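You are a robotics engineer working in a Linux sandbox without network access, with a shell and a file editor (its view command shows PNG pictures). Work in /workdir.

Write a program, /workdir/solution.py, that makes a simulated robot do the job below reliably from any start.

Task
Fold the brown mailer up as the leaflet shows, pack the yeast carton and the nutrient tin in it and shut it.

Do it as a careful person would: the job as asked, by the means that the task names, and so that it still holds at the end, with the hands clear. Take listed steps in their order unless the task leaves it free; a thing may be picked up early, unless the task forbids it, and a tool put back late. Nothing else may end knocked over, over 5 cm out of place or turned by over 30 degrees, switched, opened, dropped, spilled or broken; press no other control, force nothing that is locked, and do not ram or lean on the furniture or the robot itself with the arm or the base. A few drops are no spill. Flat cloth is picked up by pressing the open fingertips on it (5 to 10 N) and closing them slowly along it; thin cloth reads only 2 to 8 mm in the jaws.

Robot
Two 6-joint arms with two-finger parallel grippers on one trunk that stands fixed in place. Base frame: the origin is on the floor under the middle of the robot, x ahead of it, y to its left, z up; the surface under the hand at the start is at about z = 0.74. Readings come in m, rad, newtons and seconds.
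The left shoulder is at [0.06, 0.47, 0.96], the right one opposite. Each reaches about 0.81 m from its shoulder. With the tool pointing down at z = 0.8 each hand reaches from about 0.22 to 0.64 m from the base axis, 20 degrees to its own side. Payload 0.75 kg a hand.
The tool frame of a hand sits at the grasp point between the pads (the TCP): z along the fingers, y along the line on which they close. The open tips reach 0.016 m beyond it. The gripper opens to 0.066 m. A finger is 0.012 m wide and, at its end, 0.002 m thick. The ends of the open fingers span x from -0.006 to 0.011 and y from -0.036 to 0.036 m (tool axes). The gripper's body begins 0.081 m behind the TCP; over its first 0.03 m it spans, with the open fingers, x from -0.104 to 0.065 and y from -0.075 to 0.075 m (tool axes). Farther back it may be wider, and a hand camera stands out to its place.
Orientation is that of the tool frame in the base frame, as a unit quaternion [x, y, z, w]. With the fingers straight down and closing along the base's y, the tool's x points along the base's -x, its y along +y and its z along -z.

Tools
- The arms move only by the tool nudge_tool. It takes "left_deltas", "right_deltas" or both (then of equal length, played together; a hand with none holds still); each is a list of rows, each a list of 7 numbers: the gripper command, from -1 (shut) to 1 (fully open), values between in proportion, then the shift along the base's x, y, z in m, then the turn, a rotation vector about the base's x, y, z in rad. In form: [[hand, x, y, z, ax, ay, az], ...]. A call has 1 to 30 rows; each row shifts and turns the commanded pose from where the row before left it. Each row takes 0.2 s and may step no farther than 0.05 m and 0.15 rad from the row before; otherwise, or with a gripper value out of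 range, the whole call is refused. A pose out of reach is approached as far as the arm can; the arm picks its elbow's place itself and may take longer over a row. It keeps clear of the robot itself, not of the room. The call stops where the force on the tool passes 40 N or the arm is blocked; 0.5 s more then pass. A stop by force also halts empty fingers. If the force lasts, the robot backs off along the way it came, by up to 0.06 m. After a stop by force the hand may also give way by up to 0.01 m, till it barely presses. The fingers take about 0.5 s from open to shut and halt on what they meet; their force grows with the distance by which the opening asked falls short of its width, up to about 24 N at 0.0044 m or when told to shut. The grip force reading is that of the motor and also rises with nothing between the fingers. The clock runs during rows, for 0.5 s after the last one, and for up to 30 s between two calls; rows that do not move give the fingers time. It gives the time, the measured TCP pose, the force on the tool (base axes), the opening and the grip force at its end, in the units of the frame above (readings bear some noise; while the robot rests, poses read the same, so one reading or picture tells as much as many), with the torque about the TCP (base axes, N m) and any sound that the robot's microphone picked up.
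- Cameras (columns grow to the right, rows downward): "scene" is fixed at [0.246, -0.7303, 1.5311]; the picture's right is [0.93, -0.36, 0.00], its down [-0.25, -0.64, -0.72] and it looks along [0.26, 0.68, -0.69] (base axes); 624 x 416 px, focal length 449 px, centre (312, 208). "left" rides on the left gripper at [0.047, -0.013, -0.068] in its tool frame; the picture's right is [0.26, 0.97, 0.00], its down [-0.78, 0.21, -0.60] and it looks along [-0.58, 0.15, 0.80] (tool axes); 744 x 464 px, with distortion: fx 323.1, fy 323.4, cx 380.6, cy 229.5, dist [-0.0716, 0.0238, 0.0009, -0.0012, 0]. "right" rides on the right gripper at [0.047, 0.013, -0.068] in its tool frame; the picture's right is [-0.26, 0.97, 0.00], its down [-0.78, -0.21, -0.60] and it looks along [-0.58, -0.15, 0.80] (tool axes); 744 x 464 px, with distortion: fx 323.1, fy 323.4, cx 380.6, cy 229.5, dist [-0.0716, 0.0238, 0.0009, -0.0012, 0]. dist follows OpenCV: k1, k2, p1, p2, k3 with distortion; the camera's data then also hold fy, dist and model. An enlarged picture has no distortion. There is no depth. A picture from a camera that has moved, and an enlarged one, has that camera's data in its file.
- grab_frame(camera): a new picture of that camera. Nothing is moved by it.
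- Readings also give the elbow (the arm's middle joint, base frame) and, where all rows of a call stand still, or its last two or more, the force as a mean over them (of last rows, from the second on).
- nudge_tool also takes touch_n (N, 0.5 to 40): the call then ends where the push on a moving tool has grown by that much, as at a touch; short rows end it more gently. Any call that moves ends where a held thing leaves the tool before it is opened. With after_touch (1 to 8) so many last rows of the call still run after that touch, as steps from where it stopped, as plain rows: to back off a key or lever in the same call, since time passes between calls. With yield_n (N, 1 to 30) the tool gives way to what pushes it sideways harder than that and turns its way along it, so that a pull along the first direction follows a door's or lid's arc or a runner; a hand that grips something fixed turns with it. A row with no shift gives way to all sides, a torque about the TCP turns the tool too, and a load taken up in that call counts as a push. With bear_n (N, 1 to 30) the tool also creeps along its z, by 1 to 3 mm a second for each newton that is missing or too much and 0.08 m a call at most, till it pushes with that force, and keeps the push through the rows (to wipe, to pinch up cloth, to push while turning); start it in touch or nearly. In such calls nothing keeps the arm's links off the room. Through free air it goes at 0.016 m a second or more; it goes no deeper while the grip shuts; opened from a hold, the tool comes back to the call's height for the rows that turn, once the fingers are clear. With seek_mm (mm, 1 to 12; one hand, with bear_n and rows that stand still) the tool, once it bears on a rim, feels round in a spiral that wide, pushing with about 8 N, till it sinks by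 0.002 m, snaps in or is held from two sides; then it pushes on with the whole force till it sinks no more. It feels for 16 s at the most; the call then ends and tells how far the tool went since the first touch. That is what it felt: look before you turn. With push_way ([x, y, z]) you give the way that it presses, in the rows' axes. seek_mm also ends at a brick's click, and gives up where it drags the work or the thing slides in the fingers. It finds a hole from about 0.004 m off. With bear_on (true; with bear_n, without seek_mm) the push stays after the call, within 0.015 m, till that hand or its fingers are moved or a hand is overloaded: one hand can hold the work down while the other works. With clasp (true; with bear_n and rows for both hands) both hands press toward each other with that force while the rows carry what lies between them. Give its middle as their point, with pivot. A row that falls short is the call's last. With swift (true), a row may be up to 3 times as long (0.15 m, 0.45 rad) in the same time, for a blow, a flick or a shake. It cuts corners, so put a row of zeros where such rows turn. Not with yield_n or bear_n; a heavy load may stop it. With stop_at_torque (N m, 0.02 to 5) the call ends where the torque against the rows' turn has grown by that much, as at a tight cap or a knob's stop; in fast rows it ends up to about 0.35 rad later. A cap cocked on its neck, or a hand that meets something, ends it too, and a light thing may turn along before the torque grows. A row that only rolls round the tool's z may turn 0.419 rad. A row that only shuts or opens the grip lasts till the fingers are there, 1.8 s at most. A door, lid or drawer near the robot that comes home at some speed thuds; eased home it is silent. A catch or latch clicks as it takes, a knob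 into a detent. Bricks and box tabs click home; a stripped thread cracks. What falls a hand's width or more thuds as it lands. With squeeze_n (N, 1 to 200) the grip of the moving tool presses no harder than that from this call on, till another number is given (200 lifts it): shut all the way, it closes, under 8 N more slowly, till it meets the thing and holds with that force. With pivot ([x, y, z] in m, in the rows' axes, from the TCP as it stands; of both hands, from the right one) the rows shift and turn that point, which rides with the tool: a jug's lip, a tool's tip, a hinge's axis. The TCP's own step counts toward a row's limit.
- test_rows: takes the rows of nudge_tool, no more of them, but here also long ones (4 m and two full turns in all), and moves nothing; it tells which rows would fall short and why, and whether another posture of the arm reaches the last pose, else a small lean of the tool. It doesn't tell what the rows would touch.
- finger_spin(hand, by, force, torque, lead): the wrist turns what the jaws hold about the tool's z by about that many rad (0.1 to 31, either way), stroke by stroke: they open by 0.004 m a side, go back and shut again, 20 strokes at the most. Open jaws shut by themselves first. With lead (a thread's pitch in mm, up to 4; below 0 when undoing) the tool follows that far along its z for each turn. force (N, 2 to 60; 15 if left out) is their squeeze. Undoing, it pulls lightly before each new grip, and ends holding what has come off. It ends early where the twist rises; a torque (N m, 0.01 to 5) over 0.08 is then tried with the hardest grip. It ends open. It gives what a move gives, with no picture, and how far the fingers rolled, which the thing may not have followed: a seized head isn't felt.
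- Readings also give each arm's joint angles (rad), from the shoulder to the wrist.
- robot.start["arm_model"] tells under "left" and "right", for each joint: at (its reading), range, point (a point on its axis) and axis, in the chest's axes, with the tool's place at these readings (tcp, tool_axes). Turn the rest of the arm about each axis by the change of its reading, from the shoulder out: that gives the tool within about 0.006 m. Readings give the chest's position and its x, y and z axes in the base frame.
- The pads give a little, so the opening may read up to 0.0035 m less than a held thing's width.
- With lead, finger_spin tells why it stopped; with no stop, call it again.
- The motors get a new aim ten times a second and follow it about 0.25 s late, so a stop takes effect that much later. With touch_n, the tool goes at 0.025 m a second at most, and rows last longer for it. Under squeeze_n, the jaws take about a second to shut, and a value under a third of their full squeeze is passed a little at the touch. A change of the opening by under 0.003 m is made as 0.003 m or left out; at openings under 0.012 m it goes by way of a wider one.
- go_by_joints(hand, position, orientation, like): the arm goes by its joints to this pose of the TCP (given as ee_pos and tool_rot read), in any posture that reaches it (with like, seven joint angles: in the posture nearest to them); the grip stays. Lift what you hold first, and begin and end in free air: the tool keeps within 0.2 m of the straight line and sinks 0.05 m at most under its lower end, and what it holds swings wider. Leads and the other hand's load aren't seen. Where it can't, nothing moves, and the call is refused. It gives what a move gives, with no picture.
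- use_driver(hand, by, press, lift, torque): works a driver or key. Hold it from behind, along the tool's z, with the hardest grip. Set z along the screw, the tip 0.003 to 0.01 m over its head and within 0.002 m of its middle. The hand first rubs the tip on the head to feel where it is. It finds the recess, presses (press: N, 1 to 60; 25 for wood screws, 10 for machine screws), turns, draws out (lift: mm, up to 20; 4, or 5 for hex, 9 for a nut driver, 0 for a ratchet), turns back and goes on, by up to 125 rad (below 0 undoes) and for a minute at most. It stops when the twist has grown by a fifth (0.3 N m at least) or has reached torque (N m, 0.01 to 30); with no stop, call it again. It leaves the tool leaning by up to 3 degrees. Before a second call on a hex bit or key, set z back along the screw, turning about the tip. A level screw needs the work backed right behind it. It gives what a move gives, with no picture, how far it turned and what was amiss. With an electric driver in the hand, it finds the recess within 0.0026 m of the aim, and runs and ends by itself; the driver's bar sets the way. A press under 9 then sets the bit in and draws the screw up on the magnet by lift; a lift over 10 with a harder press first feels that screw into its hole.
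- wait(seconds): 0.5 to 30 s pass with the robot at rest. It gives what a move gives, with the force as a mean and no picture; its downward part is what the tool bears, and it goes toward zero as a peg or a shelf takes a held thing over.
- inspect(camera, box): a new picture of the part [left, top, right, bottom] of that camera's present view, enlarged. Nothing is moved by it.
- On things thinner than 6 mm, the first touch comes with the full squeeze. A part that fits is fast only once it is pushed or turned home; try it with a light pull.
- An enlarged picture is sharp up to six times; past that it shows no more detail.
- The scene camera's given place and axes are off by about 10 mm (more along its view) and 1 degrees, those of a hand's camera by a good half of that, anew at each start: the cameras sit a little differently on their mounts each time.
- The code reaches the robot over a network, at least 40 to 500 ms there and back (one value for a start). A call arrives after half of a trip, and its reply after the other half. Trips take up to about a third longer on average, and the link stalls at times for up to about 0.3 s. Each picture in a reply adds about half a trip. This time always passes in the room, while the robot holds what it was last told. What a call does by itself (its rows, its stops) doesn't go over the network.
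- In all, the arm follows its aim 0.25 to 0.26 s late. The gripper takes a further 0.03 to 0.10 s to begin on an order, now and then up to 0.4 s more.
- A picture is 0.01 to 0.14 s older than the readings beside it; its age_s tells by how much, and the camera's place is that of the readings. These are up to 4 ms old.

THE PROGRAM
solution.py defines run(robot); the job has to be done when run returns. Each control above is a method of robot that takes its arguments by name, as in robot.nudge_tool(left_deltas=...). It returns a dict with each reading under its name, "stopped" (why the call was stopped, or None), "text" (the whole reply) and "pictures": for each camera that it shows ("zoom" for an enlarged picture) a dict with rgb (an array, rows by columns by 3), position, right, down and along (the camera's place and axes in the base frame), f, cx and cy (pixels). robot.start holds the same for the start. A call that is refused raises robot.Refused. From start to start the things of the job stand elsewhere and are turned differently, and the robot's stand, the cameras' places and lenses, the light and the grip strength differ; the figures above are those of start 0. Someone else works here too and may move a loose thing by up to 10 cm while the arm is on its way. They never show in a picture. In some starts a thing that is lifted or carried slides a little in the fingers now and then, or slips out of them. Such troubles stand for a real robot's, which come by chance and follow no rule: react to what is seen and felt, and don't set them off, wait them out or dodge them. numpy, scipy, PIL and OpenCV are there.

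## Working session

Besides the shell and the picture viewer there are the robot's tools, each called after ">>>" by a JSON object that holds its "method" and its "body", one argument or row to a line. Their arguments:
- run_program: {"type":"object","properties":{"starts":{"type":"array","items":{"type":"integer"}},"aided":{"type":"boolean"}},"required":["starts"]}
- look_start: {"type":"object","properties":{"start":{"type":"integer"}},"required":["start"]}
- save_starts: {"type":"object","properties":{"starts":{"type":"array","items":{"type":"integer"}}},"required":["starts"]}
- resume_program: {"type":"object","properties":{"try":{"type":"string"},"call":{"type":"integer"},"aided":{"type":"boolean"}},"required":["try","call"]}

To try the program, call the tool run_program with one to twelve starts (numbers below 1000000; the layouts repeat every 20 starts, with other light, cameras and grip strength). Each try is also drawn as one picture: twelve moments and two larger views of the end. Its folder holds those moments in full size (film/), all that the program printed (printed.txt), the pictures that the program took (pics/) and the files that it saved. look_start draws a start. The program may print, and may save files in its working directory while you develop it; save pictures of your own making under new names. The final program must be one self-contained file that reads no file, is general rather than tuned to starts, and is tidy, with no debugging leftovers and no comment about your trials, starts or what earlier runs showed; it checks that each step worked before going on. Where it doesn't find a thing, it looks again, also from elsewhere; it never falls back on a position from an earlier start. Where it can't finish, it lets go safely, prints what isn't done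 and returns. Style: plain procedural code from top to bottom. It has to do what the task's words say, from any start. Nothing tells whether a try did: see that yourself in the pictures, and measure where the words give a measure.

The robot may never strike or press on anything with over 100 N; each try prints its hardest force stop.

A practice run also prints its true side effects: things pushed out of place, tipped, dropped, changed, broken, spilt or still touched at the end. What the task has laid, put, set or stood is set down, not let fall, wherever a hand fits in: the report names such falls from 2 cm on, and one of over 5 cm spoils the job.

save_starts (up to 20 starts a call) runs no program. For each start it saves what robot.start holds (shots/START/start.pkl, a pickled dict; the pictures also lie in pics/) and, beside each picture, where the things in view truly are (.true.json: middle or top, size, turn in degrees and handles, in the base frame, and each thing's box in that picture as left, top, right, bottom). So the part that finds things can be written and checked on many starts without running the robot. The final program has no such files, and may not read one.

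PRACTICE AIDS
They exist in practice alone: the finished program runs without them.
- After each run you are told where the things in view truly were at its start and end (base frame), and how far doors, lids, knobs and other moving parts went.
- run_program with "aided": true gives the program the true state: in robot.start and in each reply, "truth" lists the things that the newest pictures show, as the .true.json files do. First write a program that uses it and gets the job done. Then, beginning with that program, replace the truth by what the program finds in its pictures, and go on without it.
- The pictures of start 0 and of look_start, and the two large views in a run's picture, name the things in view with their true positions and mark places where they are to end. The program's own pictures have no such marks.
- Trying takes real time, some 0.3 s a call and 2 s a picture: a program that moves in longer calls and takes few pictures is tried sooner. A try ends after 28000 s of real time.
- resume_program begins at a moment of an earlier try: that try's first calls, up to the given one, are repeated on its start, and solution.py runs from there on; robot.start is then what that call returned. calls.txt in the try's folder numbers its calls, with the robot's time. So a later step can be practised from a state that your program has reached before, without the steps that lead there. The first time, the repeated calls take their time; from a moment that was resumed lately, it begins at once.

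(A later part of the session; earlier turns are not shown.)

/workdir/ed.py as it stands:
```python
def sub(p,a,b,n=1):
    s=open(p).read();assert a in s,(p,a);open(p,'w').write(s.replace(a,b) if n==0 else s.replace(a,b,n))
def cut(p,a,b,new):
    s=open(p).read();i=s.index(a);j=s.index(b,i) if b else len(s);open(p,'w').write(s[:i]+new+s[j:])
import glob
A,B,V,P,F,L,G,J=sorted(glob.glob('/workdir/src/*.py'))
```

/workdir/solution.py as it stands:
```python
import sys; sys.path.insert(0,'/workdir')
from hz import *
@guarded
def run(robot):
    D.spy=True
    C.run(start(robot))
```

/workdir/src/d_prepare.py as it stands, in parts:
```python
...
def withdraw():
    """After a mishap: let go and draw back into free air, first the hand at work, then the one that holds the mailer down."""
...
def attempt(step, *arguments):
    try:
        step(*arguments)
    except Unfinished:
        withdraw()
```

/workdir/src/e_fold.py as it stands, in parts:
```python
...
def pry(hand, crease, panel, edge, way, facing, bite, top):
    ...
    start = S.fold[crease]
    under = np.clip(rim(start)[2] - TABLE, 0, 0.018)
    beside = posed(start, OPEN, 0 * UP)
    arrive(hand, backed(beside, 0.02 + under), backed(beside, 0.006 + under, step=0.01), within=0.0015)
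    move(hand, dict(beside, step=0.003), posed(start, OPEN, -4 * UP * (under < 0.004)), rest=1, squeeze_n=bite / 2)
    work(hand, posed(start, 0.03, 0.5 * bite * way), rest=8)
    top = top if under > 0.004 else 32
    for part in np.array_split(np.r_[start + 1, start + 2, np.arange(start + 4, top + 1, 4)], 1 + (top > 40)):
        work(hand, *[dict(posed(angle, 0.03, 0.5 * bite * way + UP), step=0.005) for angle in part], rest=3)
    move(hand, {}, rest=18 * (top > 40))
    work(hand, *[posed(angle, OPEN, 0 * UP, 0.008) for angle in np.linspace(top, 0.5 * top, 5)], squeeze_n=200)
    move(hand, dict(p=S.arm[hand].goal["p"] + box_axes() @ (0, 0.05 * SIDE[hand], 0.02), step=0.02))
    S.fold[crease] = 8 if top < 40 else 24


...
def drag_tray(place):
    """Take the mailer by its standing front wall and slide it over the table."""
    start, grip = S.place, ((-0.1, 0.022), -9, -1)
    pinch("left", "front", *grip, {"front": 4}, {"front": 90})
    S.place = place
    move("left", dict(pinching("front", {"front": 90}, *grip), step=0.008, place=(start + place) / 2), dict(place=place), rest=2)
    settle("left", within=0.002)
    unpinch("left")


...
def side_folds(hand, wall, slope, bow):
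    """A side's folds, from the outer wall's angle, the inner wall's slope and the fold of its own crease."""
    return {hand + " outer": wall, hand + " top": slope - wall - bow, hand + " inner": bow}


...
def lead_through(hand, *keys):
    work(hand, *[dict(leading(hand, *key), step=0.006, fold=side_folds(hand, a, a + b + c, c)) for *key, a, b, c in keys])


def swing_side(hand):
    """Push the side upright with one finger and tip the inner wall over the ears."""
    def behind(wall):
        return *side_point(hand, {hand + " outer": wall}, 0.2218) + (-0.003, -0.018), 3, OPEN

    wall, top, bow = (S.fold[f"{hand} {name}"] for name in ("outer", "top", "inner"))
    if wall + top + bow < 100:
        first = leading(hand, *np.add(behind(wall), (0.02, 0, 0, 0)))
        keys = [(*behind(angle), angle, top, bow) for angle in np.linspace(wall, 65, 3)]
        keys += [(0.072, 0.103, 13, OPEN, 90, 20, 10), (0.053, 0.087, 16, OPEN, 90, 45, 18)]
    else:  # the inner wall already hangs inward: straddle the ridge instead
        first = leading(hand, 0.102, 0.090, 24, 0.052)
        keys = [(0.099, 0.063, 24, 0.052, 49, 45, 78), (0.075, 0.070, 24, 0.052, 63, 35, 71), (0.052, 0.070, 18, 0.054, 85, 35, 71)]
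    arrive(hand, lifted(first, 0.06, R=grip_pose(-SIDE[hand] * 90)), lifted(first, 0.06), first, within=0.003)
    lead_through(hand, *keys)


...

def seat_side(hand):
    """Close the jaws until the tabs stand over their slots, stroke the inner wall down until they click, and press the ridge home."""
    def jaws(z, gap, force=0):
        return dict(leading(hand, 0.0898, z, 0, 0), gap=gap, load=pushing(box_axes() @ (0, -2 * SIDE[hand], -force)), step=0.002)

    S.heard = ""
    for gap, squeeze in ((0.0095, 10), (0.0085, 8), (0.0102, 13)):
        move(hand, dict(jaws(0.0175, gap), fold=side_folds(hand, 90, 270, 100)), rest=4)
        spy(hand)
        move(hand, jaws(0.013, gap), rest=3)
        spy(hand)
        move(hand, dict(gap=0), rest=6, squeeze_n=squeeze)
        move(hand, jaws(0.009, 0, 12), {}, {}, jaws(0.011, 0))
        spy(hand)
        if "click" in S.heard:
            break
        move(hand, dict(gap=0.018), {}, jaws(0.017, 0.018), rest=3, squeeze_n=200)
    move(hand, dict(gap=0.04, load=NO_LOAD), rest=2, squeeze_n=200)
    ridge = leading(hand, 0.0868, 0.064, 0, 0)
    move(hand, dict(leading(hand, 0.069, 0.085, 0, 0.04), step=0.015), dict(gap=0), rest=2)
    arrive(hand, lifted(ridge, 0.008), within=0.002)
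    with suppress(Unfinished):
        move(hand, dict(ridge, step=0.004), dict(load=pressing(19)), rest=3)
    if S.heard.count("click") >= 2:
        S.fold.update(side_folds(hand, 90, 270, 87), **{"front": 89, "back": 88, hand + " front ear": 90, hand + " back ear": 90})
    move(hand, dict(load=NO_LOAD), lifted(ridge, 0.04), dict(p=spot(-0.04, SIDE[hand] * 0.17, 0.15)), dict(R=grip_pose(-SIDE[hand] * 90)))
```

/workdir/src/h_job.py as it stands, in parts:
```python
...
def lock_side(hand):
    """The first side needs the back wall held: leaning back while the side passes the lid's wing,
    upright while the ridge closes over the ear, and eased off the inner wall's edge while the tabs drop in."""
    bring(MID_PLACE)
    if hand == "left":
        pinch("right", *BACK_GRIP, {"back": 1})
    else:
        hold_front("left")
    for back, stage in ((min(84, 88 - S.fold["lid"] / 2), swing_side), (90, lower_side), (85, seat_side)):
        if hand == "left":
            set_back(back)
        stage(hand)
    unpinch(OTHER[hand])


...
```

```bash
cd /workdir && cp -r src src_bak5 && cat > /tmp/e.py <<'E'
from ed import *
sub(J,"(90, lower_side)","(88, lower_side)")
sub(P,"""    except Unfinished:
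        withdraw()""","""    except Unfinished as trouble:
        print(f"Drawing back, as {trouble}.")
        withdraw()""")
E
python3 - < /tmp/e.py
cat > build.py <<'E'
"concatenate src/*.py -> final.py without the dev-only parts"
import glob,re,ast,sys
s=''.join(open(f).read() for f in sorted(glob.glob('/workdir/src/*.py')))
def sub(a,b):
    global s
    assert a in s,a
    s=s.replace(a,b)
s=re.sub(r' *spy\(\w+\)\n','',s)
sub(', dict(place=place), rest=2)',', rest=3)')
sub('dict(jaws(0.0175, gap), fold=side_folds(hand, 90, 270, 100))','jaws(0.0175, gap)')
sub('for *key, a, b, c in keys','for key in keys')
sub('[(*behind(angle), angle, top, bow) for','[behind(angle) for')
i,j=s.index('def swing_side'),s.index('def seat_side')
s=s[:i]+re.sub(r'(\(0\.\d+, 0\.\d+, \d+, [\w.]+), \d+, \d+, \d+\)',r'\1)',s[i:j])+s[j:]
while True:
    lines=s.split('\n');pos=lambda l,c:sum(len(x)+1 for x in lines[:l-1])+c
    hit=[k for n in ast.walk(ast.parse(s)) if isinstance(n,ast.Call) and getattr(n.func,'id','')=='dict' for k in n.keywords if k.arg in('fold','place')]
    if not hit: break
    k=hit[0];a,b=pos(k.lineno,k.col_offset),pos(k.end_lineno,k.end_col_offset)
    s=s[:s.rindex(',',0,a)]+s[b:]
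open('/workdir/final.py','w').write(s)
t=ast.parse(s)
used={n.id for n in ast.walk(t) if isinstance(n,ast.Name) and isinstance(n.ctx,ast.Load)}
for n in t.body:
    for name in ([n.name] if hasattr(n,'name') else [x.id for x in ast.walk(n) if isinstance(x,ast.Name) and isinstance(x.ctx,ast.Store)] if isinstance(n,ast.Assign) else []):
        if name not in used and name!='run': print('unused',name)
    if isinstance(n,ast.FunctionDef):
        ld={x.id for x in ast.walk(n) if isinstance(x,ast.Name) and isinstance(x.ctx,ast.Load)}
        for x in ast.walk(n):
            nm=x.arg if isinstance(x,ast.arg) else x.id if isinstance(x,ast.Name) and isinstance(x.ctx,ast.Store) else None
            if nm and nm not in ld and nm!='_': print('unused',n.name,nm)
print(len(s.split('\n')),'lines; longest',max(map(len,s.split('\n'))))
E
python3 build.py && grep -n "def swing_side" -A26 final.py && cp final.py solution.py && python3 -c "
import time;t=time.time();import solution;print(time.time()-t)"
```

```text
unused drag_tray start
unused patches_in count
1584 lines; longest 186
1085:def swing_side(hand):
1086-    """Push the side upright with one finger and tip the inner wall over the ears."""
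1087-    def behind(wall):
1088-        return *side_point(hand, {hand + " outer": wall}, 0.2218) + (-0.003, -0.018), 3, OPEN
1089-
1090-    wall, top, bow = (S.fold[f"{hand} {name}"] for name in ("outer", "top", "inner"))
1091-    if wall + top + bow < 100:
1092-        first = leading(hand, *np.add(behind(wall), (0.02, 0, 0, 0)))
1093-        keys = [behind(angle) for angle in np.linspace(wall, 65, 3)]
1094-        keys += [(0.072, 0.103, 13, OPEN), (0.053, 0.087, 16, OPEN)]
1095-    else:  # the inner wall already hangs inward: straddle the ridge instead
1096-        first = leading(hand, 0.102, 0.090, 24, 0.052)
1097-        keys = [(0.099, 0.063, 24, 0.052), (0.075, 0.070, 24, 0.052), (0.052, 0.070, 18, 0.054)]
1098-    arrive(hand, lifted(first, 0.06, R=grip_pose(-SIDE[hand] * 90)), lifted(first, 0.06), first, within=0.003)
1099-    lead_through(hand, *keys)
1100-
1101-
1102-def lower_side(hand):
1103-    """Lead the inner wall down into the tray, while the other finger goes down outside the outer wall."""
1104-    S.fold.update(side_folds(hand, 50, 160, 64))
1105-    lead_through(hand, (0.044, 0.070, 18, OPEN), (0.040, 0.053, 15, 0.058), (0.045, 0.032, 8, 0.051),
1106-                 (0.056, 0.020, 3, 0.042), (0.066, 0.014, 0, 0.033))
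1107-    settle(hand, within=0.003)
1108-
1109-
1110-def seat_side(hand):
1111-    """Close the jaws until the tabs stand over their slots, stroke the inner wall down until they click, and press the ridge home."""
0.7254254817962646
```

>>> {"method": "run_program", "body": {
  "starts": [101,102,103,104,107,109,112,114,115,116]
}}

```text
start 101: the program ran to its end; ended at 1474 s after 614 calls; force stops 0; side effects: none; picture: runs/063_start101/film.png
truly, at the start (base frame, m): brown mailer middle [0.279, -0.092, 0.741], turned -114.0 degrees; yeast carton middle [0.313, 0.242, 0.749], turned 77.0 degrees; brown mailer inside top [0.283, -0.094, 0.743], turned -114.0 degrees; nutrient tin middle [0.228, -0.406, 0.749], turned 31.0 degrees; brown mailer right back ear middle [0.313, -0.236, 0.741], turned to 0.0 degrees (shut 90.0, open 0.0); brown mailer right lid wing middle [0.403, -0.263, 0.741], turned to 0.0 degrees (shut 90.0, open 0.0); brown mailer left front ear middle [0.245, 0.052, 0.741], turned to -0.0 degrees (shut 90.0, open 0.0); brown mailer right inner wall middle [0.2, -0.266, 0.741], turned to 0.0 degrees (shut 90.0, open 0.0); brown mailer right wall top middle [0.214, -0.236, 0.741], turned to 0.0 degrees (shut 90.0, open 0.0); brown mailer left outer wall middle [0.331, 0.021, 0.741], turned to 0.0 degrees (shut 90.0, open 0.0); brown mailer left wall top middle [0.345, 0.052, 0.741], turned to 0.0 degrees (shut 90.0, open 0.0); brown mailer right outer wall middle [0.228, -0.205, 0.741], turned to 0.0 degrees (shut 90.0, open 0.0); brown mailer left inner wall middle [0.359, 0.082, 0.741], turned to 0.0 degrees (shut 90.0, open 0.0); brown mailer lid middle [0.445, -0.168, 0.741], turned to -0.0 degrees (shut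 90.0, open 0.0); brown mailer front wall middle [0.196, -0.054, 0.741], turned to 0.0 degrees (shut 90.0, open 0.0); brown mailer back wall middle [0.363, -0.13, 0.741], turned to -0.0 degrees (shut 90.0, open 0.0)
truly, at the end (base frame, m): brown mailer right wall top middle [0.349, 0.01, 0.802], turned to 93.7 degrees (shut 90.0, open 0.0); brown mailer left wall top middle [0.36, 0.19, 0.802], turned to 92.7 degrees (shut 90.0, open 0.0); brown mailer right outer wall middle [0.349, 0.007, 0.772], turned to 89.6 degrees (shut 90.0, open 0.0); brown mailer right lid wing middle [0.35, 0.019, 0.778], turned to 91.5 degrees (shut 90.0, open 0.0); brown mailer left outer wall middle [0.36, 0.194, 0.772], turned to 89.6 degrees (shut 90.0, open 0.0); brown mailer right inner wall middle [0.349, 0.014, 0.772], turned to 85.6 degrees (shut 90.0, open 0.0); brown mailer left lid wing middle [0.36, 0.182, 0.778], turned to 89.1 degrees (shut 90.0, open 0.0); brown mailer left inner wall middle [0.36, 0.186, 0.772], turned to 86.6 degrees (shut 90.0, open 0.0); brown mailer lid middle [0.355, 0.1, 0.8], turned to 91.0 degrees (shut 90.0, open 0.0); brown mailer front wall middle [0.293, 0.104, 0.772], turned to 89.2 degrees (shut 90.0, open 0.0); brown mailer tuck flap middle [0.296, 0.104, 0.771], turned to 88.6 degrees (shut 90.0, open 0.0); brown mailer back wall middle [0.415, 0.096, 0.772], turned to 91.2 degrees (shut 90.0, open 0.0)
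truly, parts that move: brown mailer right back ear turns from 90 (shut) to 0 (open) degrees: 0 at the start, -6.6 to 144.3 on the way, 89.6 at the end; brown mailer right lid wing turns from 90 (shut) to 0 (open) degrees: 0 at the start, -0.1 to 158.9 on the way, 91.5 at the end; brown mailer left front ear turns from 90 (shut) to 0 (open) degrees: -0 at the start, -24.4 to 148.9 on the way, 89.5 at the end; brown mailer right inner wall turns from 90 (shut) to 0 (open) degrees: 0 at the start, -1 to 101.3 on the way, 85.6 at the end; brown mailer right wall top turns from 90 (shut) to 0 (open) degrees: 0 at the start, -0.2 to 99.2 on the way, 93.7 at the end; brown mailer left outer wall turns from 90 (shut) to 0 (open) degrees: 0 at the start, 0 to 90.4 on the way, 89.6 at the end; brown mailer left wall top turns from 90 (shut) to 0 (open) degrees: 0 at the start, 0 to 99 on the way, 92.7 at the end; brown mailer right outer wall turns from 90 (shut) to 0 (open) degrees: 0 at the start, -0.2 to 90.5 on the way, 89.6 at the end
The mailer is folded, packed and shut.

start 102: the program ran to its end; ended at 1401 s after 726 calls; force stops 3, the hardest at 44 N; side effects: none; picture: runs/063_start102/film.png
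truly, at the start (base frame, m): brown mailer middle [0.333, -0.048, 0.741], turned -52.0 degrees; yeast carton middle [0.574, 0.276, 0.749], turned -111.0 degrees; brown mailer inside top [0.336, -0.045, 0.743], turned -52.0 degrees; nutrient tin middle [0.333, -0.323, 0.749], turned 21.0 degrees; brown mailer right front ear middle [0.333, -0.196, 0.741], turned to -0.0 degrees (shut 90.0, open 0.0); brown mailer right wall top middle [0.429, -0.173, 0.741], turned to 0.0 degrees (shut 90.0, open 0.0); brown mailer right outer wall middle [0.409, -0.146, 0.741], turned to 0.0 degrees (shut 90.0, open 0.0); brown mailer right inner wall middle [0.45, -0.199, 0.741], turned to 0.0 degrees (shut 90.0, open 0.0); brown mailer left back ear middle [0.333, 0.1, 0.741], turned to 0.0 degrees (shut 90.0, open 0.0); brown mailer front wall middle [0.26, -0.104, 0.741], turned to 0.0 degrees (shut 90.0, open 0.0); brown mailer left lid wing middle [0.414, 0.147, 0.741], turned to 0.0 degrees (shut 90.0, open 0.0); brown mailer left outer wall middle [0.257, 0.05, 0.741], turned to 0.0 degrees (shut 90.0, open 0.0); brown mailer left wall top middle [0.236, 0.077, 0.741], turned to 0.0 degrees (shut 90.0, open 0.0); brown mailer back wall middle [0.406, 0.008, 0.741], turned to -0.0 degrees (shut 90.0, open 0.0); brown mailer left inner wall middle [0.216, 0.104, 0.741], turned to 0.0 degrees (shut 90.0, open 0.0); brown mailer right back ear middle [0.476, -0.085, 0.741], turned to 0.0 degrees (shut 90.0, open 0.0)
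truly, at the end (base frame, m): brown mailer right wall top middle [0.349, 0.005, 0.802], turned to 94.2 degrees (shut 90.0, open 0.0); brown mailer left wall top middle [0.354, 0.185, 0.802], turned to 92.8 degrees (shut 90.0, open 0.0); brown mailer right outer wall middle [0.349, 0.001, 0.772], turned to 89.6 degrees (shut 90.0, open 0.0); brown mailer left outer wall middle [0.354, 0.188, 0.772], turned to 89.6 degrees (shut 90.0, open 0.0); brown mailer right lid wing middle [0.35, 0.014, 0.778], turned to 91.7 degrees (shut 90.0, open 0.0); brown mailer left lid wing middle [0.354, 0.177, 0.778], turned to 90.8 degrees (shut 90.0, open 0.0); brown mailer right inner wall middle [0.349, 0.009, 0.772], turned to 85.1 degrees (shut 90.0, open 0.0); brown mailer left inner wall middle [0.353, 0.181, 0.772], turned to 86.5 degrees (shut 90.0, open 0.0); brown mailer lid middle [0.352, 0.095, 0.8], turned to 91.3 degrees (shut 90.0, open 0.0); brown mailer front wall middle [0.29, 0.096, 0.772], turned to 89.3 degrees (shut 90.0, open 0.0); brown mailer tuck flap middle [0.293, 0.096, 0.771], turned to 88.3 degrees (shut 90.0, open 0.0); brown mailer back wall middle [0.412, 0.093, 0.772], turned to 90.9 degrees (shut 90.0, open 0.0); mailer leaflet middle [0.627, -0.412, 0.873], turned -83.0 degrees
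truly, parts that move: brown mailer right front ear turns from 90 (shut) to 0 (open) degrees: -0 at the start, -26 to 148.3 on the way, 89.5 at the end; brown mailer right wall top turns from 90 (shut) to 0 (open) degrees: 0 at the start, -0.2 to 99.1 on the way, 94.2 at the end; brown mailer right outer wall turns from 90 (shut) to 0 (open) degrees: 0 at the start, -0.3 to 90.5 on the way, 89.6 at the end; brown mailer right inner wall turns from 90 (shut) to 0 (open) degrees: 0 at the start, 0 to 100.2 on the way, 85.1 at the end; brown mailer left back ear turns from 90 (shut) to 0 (open) degrees: 0 at the start, -0.9 to 146.4 on the way, 89.6 at the end; brown mailer front wall turns from 90 (shut) to 0 (open) degrees: 0 at the start, 0 to 147.6 on the way, 89.3 at the end; brown mailer left lid wing turns from 90 (shut) to 0 (open) degrees: 0 at the start, 0 to 158.2 on the way, 90.8 at the end; brown mailer left outer wall turns from 90 (shut) to 0 (open) degrees: 0 at the start, -0.1 to 90.4 on the way, 89.6 at the end
Drawing back, as a hand was stopped on its way.
Drawing back, as a hand was stopped on its way.
Drawing back, as a hand was stopped on its way.
Drawing back, as the nutrient tin is not in the hand.
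The mailer is folded, packed and shut.

start 103: the program ran to its end; ended at 1328 s after 635 calls; force stops 0; side effects: none; picture: runs/063_start103/film.png
truly, at the start (base frame, m): brown mailer middle [0.274, 0.115, 0.741], turned -101.0 degrees; yeast carton middle [0.348, 0.427, 0.749], turned 105.0 degrees; brown mailer inside top [0.278, 0.114, 0.743], turned -101.0 degrees; nutrient tin middle [0.296, -0.227, 0.749], turned -146.0 degrees; brown mailer right back ear middle [0.341, -0.018, 0.741], turned to 0.0 degrees (shut 90.0, open 0.0); brown mailer right lid wing middle [0.434, -0.023, 0.741], turned to 0.0 degrees (shut 90.0, open 0.0); brown mailer right wall top middle [0.244, -0.04, 0.741], turned to 0.0 degrees (shut 90.0, open 0.0); brown mailer right outer wall middle [0.251, -0.007, 0.741], turned to 0.0 degrees (shut 90.0, open 0.0); brown mailer right inner wall middle [0.238, -0.073, 0.741], turned to 0.0 degrees (shut 90.0, open 0.0); brown mailer back wall middle [0.365, 0.097, 0.741], turned to -0.0 degrees (shut 90.0, open 0.0); brown mailer lid middle [0.453, 0.08, 0.741], turned to -0.0 degrees (shut 90.0, open 0.0); brown mailer right front ear middle [0.163, 0.017, 0.741], turned to -0.0 degrees (shut 90.0, open 0.0); brown mailer tuck flap middle [0.538, 0.063, 0.741], turned to -0.0 degrees (shut 90.0, open 0.0); brown mailer left inner wall middle [0.311, 0.302, 0.741], turned to 0.0 degrees (shut 90.0, open 0.0); brown mailer left wall top middle [0.304, 0.27, 0.741], turned to 0.0 degrees (shut 90.0, open 0.0); brown mailer left back ear middle [0.386, 0.213, 0.741], turned to 0.0 degrees (shut 90.0, open 0.0)
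truly, at the end (base frame, m): brown mailer left wall top middle [0.356, 0.181, 0.802], turned to 93.7 degrees (shut 90.0, open 0.0); brown mailer right wall top middle [0.345, 0.0, 0.802], turned to 93.9 degrees (shut 90.0, open 0.0); brown mailer left outer wall middle [0.356, 0.184, 0.772], turned to 89.6 degrees (shut 90.0, open 0.0); brown mailer right outer wall middle [0.344, -0.003, 0.772], turned to 89.6 degrees (shut 90.0, open 0.0); brown mailer left lid wing middle [0.355, 0.173, 0.778], turned to 89.4 degrees (shut 90.0, open 0.0); brown mailer right lid wing middle [0.345, 0.008, 0.778], turned to 89.0 degrees (shut 90.0, open 0.0); brown mailer left inner wall middle [0.355, 0.177, 0.772], turned to 85.6 degrees (shut 90.0, open 0.0); brown mailer right inner wall middle [0.345, 0.004, 0.772], turned to 85.4 degrees (shut 90.0, open 0.0); brown mailer lid middle [0.35, 0.09, 0.8], turned to 91.0 degrees (shut 90.0, open 0.0); brown mailer front wall middle [0.288, 0.094, 0.772], turned to 89.2 degrees (shut 90.0, open 0.0); brown mailer tuck flap middle [0.291, 0.094, 0.771], turned to 88.6 degrees (shut 90.0, open 0.0); brown mailer back wall middle [0.411, 0.087, 0.772], turned to 91.2 degrees (shut 90.0, open 0.0); mailer leaflet middle [0.62, -0.286, 0.873], turned -79.0 degrees
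truly, parts that move: brown mailer right back ear turns from 90 (shut) to 0 (open) degrees: 0 at the start, -2 to 147 on the way, 89.6 at the end; brown mailer right lid wing turns from 90 (shut) to 0 (open) degrees: 0 at the start, 0 to 153.9 on the way, 89 at the end; brown mailer right wall top turns from 90 (shut) to 0 (open) degrees: 0 at the start, -0.2 to 99.3 on the way, 93.9 at the end; brown mailer right outer wall turns from 90 (shut) to 0 (open) degrees: 0 at the start, -0.1 to 90.5 on the way, 89.6 at the end; brown mailer right inner wall turns from 90 (shut) to 0 (open) degrees: 0 at the start, -1.2 to 104.8 on the way, 85.4 at the end; brown mailer back wall turns from 90 (shut) to 0 (open) degrees: -0 at the start, -0 to 91.2 on the way, 91.2 at the end; brown mailer lid turns from 90 (shut) to 0 (open) degrees: -0 at the start, -10.7 to 91 on the way, 91 at the end; brown mailer right front ear turns from 90 (shut) to 0 (open) degrees: -0 at the start, -29.6 to 147.6 on the way, 89.5 at the end
The mailer is folded, packed and shut.

start 104: the program ran to its end; ended at 1362 s after 641 calls; force stops 0; side effects: none; picture: runs/063_start104/film.png
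truly, at the start (base frame, m): brown mailer middle [0.342, 0.004, 0.741], turned -65.0 degrees; yeast carton middle [0.375, 0.361, 0.749], turned -29.0 degrees; brown mailer inside top [0.346, 0.005, 0.743], turned -65.0 degrees; nutrient tin middle [0.36, -0.313, 0.749], turned 98.0 degrees; brown mailer right front ear middle [0.308, -0.141, 0.741], turned to -0.0 degrees (shut 90.0, open 0.0); brown mailer right outer wall middle [0.394, -0.109, 0.741], turned to 0.0 degrees (shut 90.0, open 0.0); brown mailer right wall top middle [0.408, -0.14, 0.741], turned to 0.0 degrees (shut 90.0, open 0.0); brown mailer left back ear middle [0.375, 0.148, 0.741], turned to 0.0 degrees (shut 90.0, open 0.0); brown mailer right inner wall middle [0.422, -0.17, 0.741], turned to 0.0 degrees (shut 90.0, open 0.0); brown mailer left inner wall middle [0.262, 0.178, 0.741], turned to 0.0 degrees (shut 90.0, open 0.0); brown mailer left wall top middle [0.276, 0.147, 0.741], turned to 0.0 degrees (shut 90.0, open 0.0); brown mailer front wall middle [0.259, -0.034, 0.741], turned to 0.0 degrees (shut 90.0, open 0.0); brown mailer left lid wing middle [0.465, 0.175, 0.741], turned to 0.0 degrees (shut 90.0, open 0.0); brown mailer left outer wall middle [0.29, 0.117, 0.741], turned to 0.0 degrees (shut 90.0, open 0.0); brown mailer right back ear middle [0.473, -0.065, 0.741], turned to 0.0 degrees (shut 90.0, open 0.0); brown mailer back wall middle [0.426, 0.042, 0.741], turned to -0.0 degrees (shut 90.0, open 0.0)
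truly, at the end (base frame, m): brown mailer right wall top middle [0.355, -0.006, 0.802], turned to 93.8 degrees (shut 90.0, open 0.0); brown mailer left wall top middle [0.355, 0.174, 0.803], turned to 90.4 degrees (shut 90.0, open 0.0); brown mailer right outer wall middle [0.355, -0.009, 0.772], turned to 89.6 degrees (shut 90.0, open 0.0); brown mailer right lid wing middle [0.355, 0.002, 0.778], turned to 89.0 degrees (shut 90.0, open 0.0); brown mailer right inner wall middle [0.355, -0.002, 0.772], turned to 85.5 degrees (shut 90.0, open 0.0); brown mailer left outer wall middle [0.355, 0.178, 0.772], turned to 89.6 degrees (shut 90.0, open 0.0); brown mailer left lid wing middle [0.355, 0.166, 0.778], turned to 89.9 degrees (shut 90.0, open 0.0); brown mailer left inner wall middle [0.355, 0.171, 0.772], turned to 88.9 degrees (shut 90.0, open 0.0); brown mailer lid middle [0.355, 0.084, 0.8], turned to 90.9 degrees (shut 90.0, open 0.0); brown mailer front wall middle [0.293, 0.084, 0.772], turned to 89.1 degrees (shut 90.0, open 0.0); brown mailer tuck flap middle [0.296, 0.084, 0.771], turned to 88.7 degrees (shut 90.0, open 0.0); brown mailer back wall middle [0.416, 0.084, 0.772], turned to 91.3 degrees (shut 90.0, open 0.0); mailer leaflet middle [0.617, -0.342, 0.873], turned -98.0 degrees
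truly, parts that move: brown mailer right front ear turns from 90 (shut) to 0 (open) degrees: -0 at the start, -24.9 to 149.1 on the way, 89.5 at the end; brown mailer right outer wall turns from 90 (shut) to 0 (open) degrees: 0 at the start, -0.1 to 90.4 on the way, 89.6 at the end; brown mailer right wall top turns from 90 (shut) to 0 (open) degrees: 0 at the start, -0.2 to 98.6 on the way, 93.8 at the end; brown mailer left back ear turns from 90 (shut) to 0 (open) degrees: 0 at the start, -0.8 to 141.7 on the way, 89.6 at the end; brown mailer right inner wall turns from 90 (shut) to 0 (open) degrees: 0 at the start, 0 to 102.2 on the way, 85.5 at the end; brown mailer left inner wall turns from 90 (shut) to 0 (open) degrees: 0 at the start, 0 to 109.3 on the way, 88.9 at the end; brown mailer left wall top turns from 90 (shut) to 0 (open) degrees: 0 at the start, 0 to 98.1 on the way, 90.4 at the end; brown mailer front wall turns from 90 (shut) to 0 (open) degrees: 0 at the start, 0 to 147.1 on the way, 89.1 at the end
Drawing back, as the side fell back flat.
The mailer is folded, packed and shut.

start 107: the program ran to its end; ended at 1338 s after 624 calls; force stops 0; side effects: none; picture: runs/063_start107/film.png
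truly, at the start (base frame, m): brown mailer middle [0.268, 0.021, 0.741], turned -63.0 degrees; yeast carton middle [0.405, 0.316, 0.749], turned 141.0 degrees; nutrient tin middle [0.317, -0.276, 0.749], turned 7.0 degrees; brown mailer left lid wing middle [0.384, 0.197, 0.741], turned to 0.0 degrees (shut 90.0, open 0.0); brown mailer lid middle [0.431, 0.103, 0.741], turned to -0.0 degrees (shut 90.0, open 0.0); brown mailer left back ear middle [0.296, 0.167, 0.741], turned to 0.0 degrees (shut 90.0, open 0.0); brown mailer back wall middle [0.35, 0.063, 0.741], turned to -0.0 degrees (shut 90.0, open 0.0); brown mailer tuck flap middle [0.508, 0.142, 0.741], turned to -0.0 degrees (shut 90.0, open 0.0); brown mailer right wall top middle [0.339, -0.12, 0.741], turned to 0.0 degrees (shut 90.0, open 0.0); brown mailer right outer wall middle [0.324, -0.09, 0.741], turned to 0.0 degrees (shut 90.0, open 0.0); brown mailer right inner wall middle [0.354, -0.15, 0.741], turned to 0.0 degrees (shut 90.0, open 0.0); brown mailer right lid wing middle [0.479, 0.01, 0.741], turned to 0.0 degrees (shut 90.0, open 0.0); brown mailer left outer wall middle [0.212, 0.132, 0.741], turned to 0.0 degrees (shut 90.0, open 0.0); brown mailer right front ear middle [0.24, -0.125, 0.741], turned to -0.0 degrees (shut 90.0, open 0.0); brown mailer right back ear middle [0.402, -0.043, 0.741], turned to 0.0 degrees (shut 90.0, open 0.0); brown mailer left inner wall middle [0.182, 0.191, 0.741], turned to 0.0 degrees (shut 90.0, open 0.0)
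truly, at the end (base frame, m): brown mailer left wall top middle [0.351, 0.18, 0.802], turned to 93.6 degrees (shut 90.0, open 0.0); brown mailer right wall top middle [0.352, 0.0, 0.802], turned to 94.2 degrees (shut 90.0, open 0.0); brown mailer left outer wall middle [0.351, 0.183, 0.772], turned to 89.6 degrees (shut 90.0, open 0.0); brown mailer right outer wall middle [0.352, -0.004, 0.772], turned to 89.6 degrees (shut 90.0, open 0.0); brown mailer left lid wing middle [0.351, 0.171, 0.778], turned to 91.0 degrees (shut 90.0, open 0.0); brown mailer right lid wing middle [0.352, 0.008, 0.778], turned to 90.1 degrees (shut 90.0, open 0.0); brown mailer left inner wall middle [0.351, 0.176, 0.772], turned to 85.8 degrees (shut 90.0, open 0.0); brown mailer right inner wall middle [0.352, 0.003, 0.772], turned to 85.2 degrees (shut 90.0, open 0.0); brown mailer lid middle [0.352, 0.09, 0.8], turned to 91.0 degrees (shut 90.0, open 0.0); brown mailer front wall middle [0.29, 0.09, 0.772], turned to 89.1 degrees (shut 90.0, open 0.0); brown mailer tuck flap middle [0.293, 0.09, 0.771], turned to 88.6 degrees (shut 90.0, open 0.0); brown mailer back wall middle [0.412, 0.09, 0.772], turned to 91.2 degrees (shut 90.0, open 0.0); mailer leaflet middle [0.562, -0.386, 0.873], turned -73.0 degrees
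truly, parts that move: brown mailer left lid wing turns from 90 (shut) to 0 (open) degrees: 0 at the start, 0 to 158.1 on the way, 91 at the end; brown mailer lid turns from 90 (shut) to 0 (open) degrees: -0 at the start, -6.7 to 91 on the way, 91 at the end; brown mailer left back ear turns from 90 (shut) to 0 (open) degrees: 0 at the start, -0.7 to 144.2 on the way, 89.6 at the end; brown mailer back wall turns from 90 (shut) to 0 (open) degrees: -0 at the start, -0 to 91.2 on the way, 91.2 at the end; brown mailer tuck flap turns from 90 (shut) to 0 (open) degrees: -0 at the start, -0.1 to 117 on the way, 88.6 at the end; brown mailer right wall top turns from 90 (shut) to 0 (open) degrees: 0 at the start, -0.2 to 99.1 on the way, 94.2 at the end; brown mailer right outer wall turns from 90 (shut) to 0 (open) degrees: 0 at the start, -0.1 to 90.5 on the way, 89.6 at the end; brown mailer right inner wall turns from 90 (shut) to 0 (open) degrees: 0 at the start, 0 to 102.5 on the way, 85.2 at the end
The mailer is folded, packed and shut.

start 109: the program ran to its end; ended at 1385 s after 600 calls; force stops 0; side effects: none; picture: runs/063_start109/film.png
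truly, at the start (base frame, m): brown mailer middle [0.287, 0.046, 0.741], turned -92.0 degrees; yeast carton middle [0.367, 0.333, 0.749], turned -162.0 degrees; brown mailer inside top [0.291, 0.045, 0.743], turned -92.0 degrees; nutrient tin middle [0.39, -0.392, 0.749], turned 67.0 degrees; brown mailer right inner wall middle [0.282, -0.146, 0.741], turned to 0.0 degrees (shut 90.0, open 0.0); brown mailer right wall top middle [0.282, -0.112, 0.741], turned to 0.0 degrees (shut 90.0, open 0.0); brown mailer right outer wall middle [0.283, -0.078, 0.741], turned to 0.0 degrees (shut 90.0, open 0.0); brown mailer right back ear middle [0.374, -0.074, 0.741], turned to 0.0 degrees (shut 90.0, open 0.0); brown mailer left outer wall middle [0.29, 0.17, 0.741], turned to 0.0 degrees (shut 90.0, open 0.0); brown mailer left wall top middle [0.291, 0.203, 0.741], turned to 0.0 degrees (shut 90.0, open 0.0); brown mailer left inner wall middle [0.292, 0.237, 0.741], turned to 0.0 degrees (shut 90.0, open 0.0); brown mailer left back ear middle [0.38, 0.16, 0.741], turned to 0.0 degrees (shut 90.0, open 0.0); brown mailer left front ear middle [0.199, 0.165, 0.741], turned to -0.0 degrees (shut 90.0, open 0.0); brown mailer right front ear middle [0.193, -0.069, 0.741], turned to -0.0 degrees (shut 90.0, open 0.0); brown mailer right lid wing middle [0.467, -0.064, 0.741], turned to 0.0 degrees (shut 90.0, open 0.0); brown mailer back wall middle [0.379, 0.043, 0.741], turned to -0.0 degrees (shut 90.0, open 0.0)
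truly, at the end (base frame, m): brown mailer right wall top middle [0.347, 0.003, 0.802], turned to 94.0 degrees (shut 90.0, open 0.0); brown mailer left wall top middle [0.344, 0.183, 0.802], turned to 94.0 degrees (shut 90.0, open 0.0); brown mailer right lid wing middle [0.346, 0.012, 0.78], turned to 92.2 degrees (shut 90.0, open 0.0); brown mailer right outer wall middle [0.347, -0.001, 0.772], turned to 89.6 degrees (shut 90.0, open 0.0); brown mailer left lid wing middle [0.343, 0.175, 0.78], turned to 90.1 degrees (shut 90.0, open 0.0); brown mailer left outer wall middle [0.344, 0.186, 0.772], turned to 89.6 degrees (shut 90.0, open 0.0); brown mailer right inner wall middle [0.347, 0.006, 0.772], turned to 85.3 degrees (shut 90.0, open 0.0); brown mailer left inner wall middle [0.344, 0.179, 0.772], turned to 85.3 degrees (shut 90.0, open 0.0); brown mailer lid middle [0.346, 0.093, 0.802], turned to 89.0 degrees (shut 90.0, open 0.0); brown mailer tuck flap middle [0.287, 0.092, 0.775], turned to 90.6 degrees (shut 90.0, open 0.0); brown mailer front wall middle [0.284, 0.092, 0.772], turned to 89.1 degrees (shut 90.0, open 0.0); brown mailer back wall middle [0.407, 0.094, 0.772], turned to 91.3 degrees (shut 90.0, open 0.0); mailer leaflet middle [0.65, -0.312, 0.873], turned -87.0 degrees
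truly, parts that move: brown mailer right inner wall turns from 90 (shut) to 0 (open) degrees: 0 at the start, 0 to 110.2 on the way, 85.3 at the end; brown mailer right wall top turns from 90 (shut) to 0 (open) degrees: 0 at the start, -0.2 to 98.9 on the way, 94 at the end; brown mailer right outer wall turns from 90 (shut) to 0 (open) degrees: 0 at the start, -0.2 to 90.5 on the way, 89.6 at the end; brown mailer right back ear turns from 90 (shut) to 0 (open) degrees: 0 at the start, -5.9 to 144.7 on the way, 89.6 at the end; brown mailer left outer wall turns from 90 (shut) to 0 (open) degrees: 0 at the start, -0.1 to 90.4 on the way, 89.6 at the end; brown mailer left wall top turns from 90 (shut) to 0 (open) degrees: 0 at the start, 0 to 99 on the way, 94 at the end; brown mailer left inner wall turns from 90 (shut) to 0 (open) degrees: 0 at the start, 0 to 100.4 on the way, 85.3 at the end; brown mailer left back ear turns from 90 (shut) to 0 (open) degrees: 0 at the start, -0.8 to 145.4 on the way, 89.6 at the end
The mailer is folded, packed and shut.

start 112: the program ran to its end; ended at 1304 s after 647 calls; force stops 0; side effects: none; picture: runs/063_start112/film.png
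truly, at the start (base frame, m): brown mailer middle [0.355, 0.099, 0.741], turned -75.0 degrees; yeast carton middle [0.458, 0.348, 0.749], turned -28.0 degrees; brown mailer inside top [0.358, 0.101, 0.743], turned -75.0 degrees; nutrient tin middle [0.407, -0.219, 0.749], turned 122.0 degrees; brown mailer left back ear middle [0.412, 0.236, 0.741], turned to 0.0 degrees (shut 90.0, open 0.0); brown mailer left outer wall middle [0.322, 0.219, 0.741], turned to 0.0 degrees (shut 90.0, open 0.0); brown mailer left wall top middle [0.313, 0.252, 0.741], turned to 0.0 degrees (shut 90.0, open 0.0); brown mailer left lid wing middle [0.505, 0.248, 0.741], turned to 0.0 degrees (shut 90.0, open 0.0); brown mailer left inner wall middle [0.305, 0.284, 0.741], turned to 0.0 degrees (shut 90.0, open 0.0); brown mailer back wall middle [0.444, 0.123, 0.741], turned to -0.0 degrees (shut 90.0, open 0.0); brown mailer lid middle [0.531, 0.147, 0.741], turned to -0.0 degrees (shut 90.0, open 0.0); brown mailer left front ear middle [0.236, 0.189, 0.741], turned to -0.0 degrees (shut 90.0, open 0.0); brown mailer right front ear middle [0.297, -0.037, 0.741], turned to -0.0 degrees (shut 90.0, open 0.0); brown mailer right outer wall middle [0.387, -0.02, 0.741], turned to 0.0 degrees (shut 90.0, open 0.0); brown mailer right wall top middle [0.396, -0.053, 0.741], turned to 0.0 degrees (shut 90.0, open 0.0); brown mailer front wall middle [0.266, 0.076, 0.741], turned to 0.0 degrees (shut 90.0, open 0.0)
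truly, at the end (base frame, m): brown mailer right wall top middle [0.348, 0.008, 0.802], turned to 93.6 degrees (shut 90.0, open 0.0); brown mailer left wall top middle [0.357, 0.188, 0.802], turned to 93.5 degrees (shut 90.0, open 0.0); brown mailer right outer wall middle [0.348, 0.004, 0.772], turned to 89.6 degrees (shut 90.0, open 0.0); brown mailer right lid wing middle [0.349, 0.016, 0.778], turned to 89.0 degrees (shut 90.0, open 0.0); brown mailer left outer wall middle [0.357, 0.191, 0.772], turned to 89.6 degrees (shut 90.0, open 0.0); brown mailer right inner wall middle [0.349, 0.012, 0.772], turned to 85.8 degrees (shut 90.0, open 0.0); brown mailer left lid wing middle [0.357, 0.179, 0.778], turned to 90.9 degrees (shut 90.0, open 0.0); brown mailer left inner wall middle [0.357, 0.184, 0.772], turned to 85.8 degrees (shut 90.0, open 0.0); brown mailer lid middle [0.353, 0.098, 0.8], turned to 91.0 degrees (shut 90.0, open 0.0); brown mailer front wall middle [0.291, 0.101, 0.772], turned to 89.2 degrees (shut 90.0, open 0.0); brown mailer tuck flap middle [0.294, 0.101, 0.771], turned to 88.5 degrees (shut 90.0, open 0.0); brown mailer back wall middle [0.413, 0.095, 0.772], turned to 91.2 degrees (shut 90.0, open 0.0); mailer leaflet middle [0.616, -0.347, 0.873], turned -96.0 degrees
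truly, parts that move: brown mailer left back ear turns from 90 (shut) to 0 (open) degrees: 0 at the start, -0.8 to 147.5 on the way, 89.6 at the end; brown mailer left outer wall turns from 90 (shut) to 0 (open) degrees: 0 at the start, -0.1 to 90.5 on the way, 89.6 at the end; brown mailer left wall top turns from 90 (shut) to 0 (open) degrees: 0 at the start, 0 to 98.6 on the way, 93.5 at the end; brown mailer left lid wing turns from 90 (shut) to 0 (open) degrees: 0 at the start, 0 to 158.5 on the way, 90.9 at the end; brown mailer left inner wall turns from 90 (shut) to 0 (open) degrees: 0 at the start, 0 to 107.5 on the way, 85.8 at the end; brown mailer back wall turns from 90 (shut) to 0 (open) degrees: -0 at the start, -0 to 91.2 on the way, 91.2 at the end; brown mailer lid turns from 90 (shut) to 0 (open) degrees: -0 at the start, -2.6 to 91.1 on the way, 91 at the end; brown mailer left front ear turns from 90 (shut) to 0 (open) degrees: -0 at the start, -24.4 to 148.7 on the way, 89.5 at the end
The mailer is folded, packed and shut.

start 114: the program ran to its end; ended at 1346 s after 665 calls; force stops 0; side effects: none; picture: runs/063_start114/film.png
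truly, at the start (base frame, m): brown mailer middle [0.334, -0.014, 0.741], turned -128.0 degrees; yeast carton middle [0.358, 0.333, 0.749], turned -114.0 degrees; brown mailer inside top [0.337, -0.017, 0.743], turned -128.0 degrees; nutrient tin middle [0.465, -0.308, 0.749], turned -55.0 degrees; brown mailer right back ear middle [0.333, -0.162, 0.741], turned to 0.0 degrees (shut 90.0, open 0.0); brown mailer right outer wall middle [0.258, -0.112, 0.741], turned to 0.0 degrees (shut 90.0, open 0.0); brown mailer right wall top middle [0.237, -0.138, 0.741], turned to 0.0 degrees (shut 90.0, open 0.0); brown mailer back wall middle [0.407, -0.071, 0.741], turned to -0.0 degrees (shut 90.0, open 0.0); brown mailer right inner wall middle [0.216, -0.164, 0.741], turned to 0.0 degrees (shut 90.0, open 0.0); brown mailer right lid wing middle [0.414, -0.21, 0.741], turned to 0.0 degrees (shut 90.0, open 0.0); brown mailer lid middle [0.478, -0.127, 0.741], turned to -0.0 degrees (shut 90.0, open 0.0); brown mailer left front ear middle [0.335, 0.134, 0.741], turned to -0.0 degrees (shut 90.0, open 0.0); brown mailer left outer wall middle [0.411, 0.083, 0.741], turned to 0.0 degrees (shut 90.0, open 0.0); brown mailer front wall middle [0.262, 0.043, 0.741], turned to 0.0 degrees (shut 90.0, open 0.0); brown mailer left wall top middle [0.432, 0.11, 0.741], turned to 0.0 degrees (shut 90.0, open 0.0); brown mailer left inner wall middle [0.452, 0.136, 0.741], turned to 0.0 degrees (shut 90.0, open 0.0)
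truly, at the end (base frame, m): brown mailer left wall top middle [0.356, 0.175, 0.802], turned to 92.8 degrees (shut 90.0, open 0.0); brown mailer right wall top middle [0.352, -0.006, 0.802], turned to 93.6 degrees (shut 90.0, open 0.0); brown mailer left outer wall middle [0.356, 0.178, 0.772], turned to 89.6 degrees (shut 90.0, open 0.0); brown mailer left lid wing middle [0.356, 0.166, 0.778], turned to 91.3 degrees (shut 90.0, open 0.0); brown mailer right outer wall middle [0.352, -0.009, 0.772], turned to 89.6 degrees (shut 90.0, open 0.0); brown mailer right lid wing middle [0.353, 0.003, 0.778], turned to 90.5 degrees (shut 90.0, open 0.0); brown mailer left inner wall middle [0.356, 0.171, 0.772], turned to 86.5 degrees (shut 90.0, open 0.0); brown mailer right inner wall middle [0.352, -0.002, 0.772], turned to 85.8 degrees (shut 90.0, open 0.0); brown mailer lid middle [0.354, 0.085, 0.8], turned to 91.0 degrees (shut 90.0, open 0.0); brown mailer front wall middle [0.292, 0.086, 0.772], turned to 89.1 degrees (shut 90.0, open 0.0); brown mailer tuck flap middle [0.295, 0.086, 0.771], turned to 88.6 degrees (shut 90.0, open 0.0); brown mailer back wall middle [0.415, 0.084, 0.772], turned to 91.2 degrees (shut 90.0, open 0.0)
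truly, parts that move: brown mailer right back ear turns from 90 (shut) to 0 (open) degrees: 0 at the start, -5.4 to 146.2 on the way, 89.6 at the end; brown mailer right outer wall turns from 90 (shut) to 0 (open) degrees: 0 at the start, -0.6 to 90.5 on the way, 89.6 at the end; brown mailer right wall top turns from 90 (shut) to 0 (open) degrees: 0 at the start, -0.3 to 99.1 on the way, 93.6 at the end; brown mailer back wall turns from 90 (shut) to 0 (open) degrees: -0 at the start, -0 to 91.2 on the way, 91.2 at the end; brown mailer right inner wall turns from 90 (shut) to 0 (open) degrees: 0 at the start, -1.1 to 109.5 on the way, 85.8 at the end; brown mailer right lid wing turns from 90 (shut) to 0 (open) degrees: 0 at the start, 0 to 157.6 on the way, 90.5 at the end; brown mailer lid turns from 90 (shut) to 0 (open) degrees: -0 at the start, -1.9 to 91 on the way, 91 at the end; brown mailer left front ear turns from 90 (shut) to 0 (open) degrees: -0 at the start, -23.8 to 149.2 on the way, 89.5 at the end
Drawing back, as the side fell back flat.
The mailer is folded, packed and shut.

start 115: the program ran to its end; ended at 1439 s after 638 calls; force stops 0; side effects: none; picture: runs/063_start115/film.png
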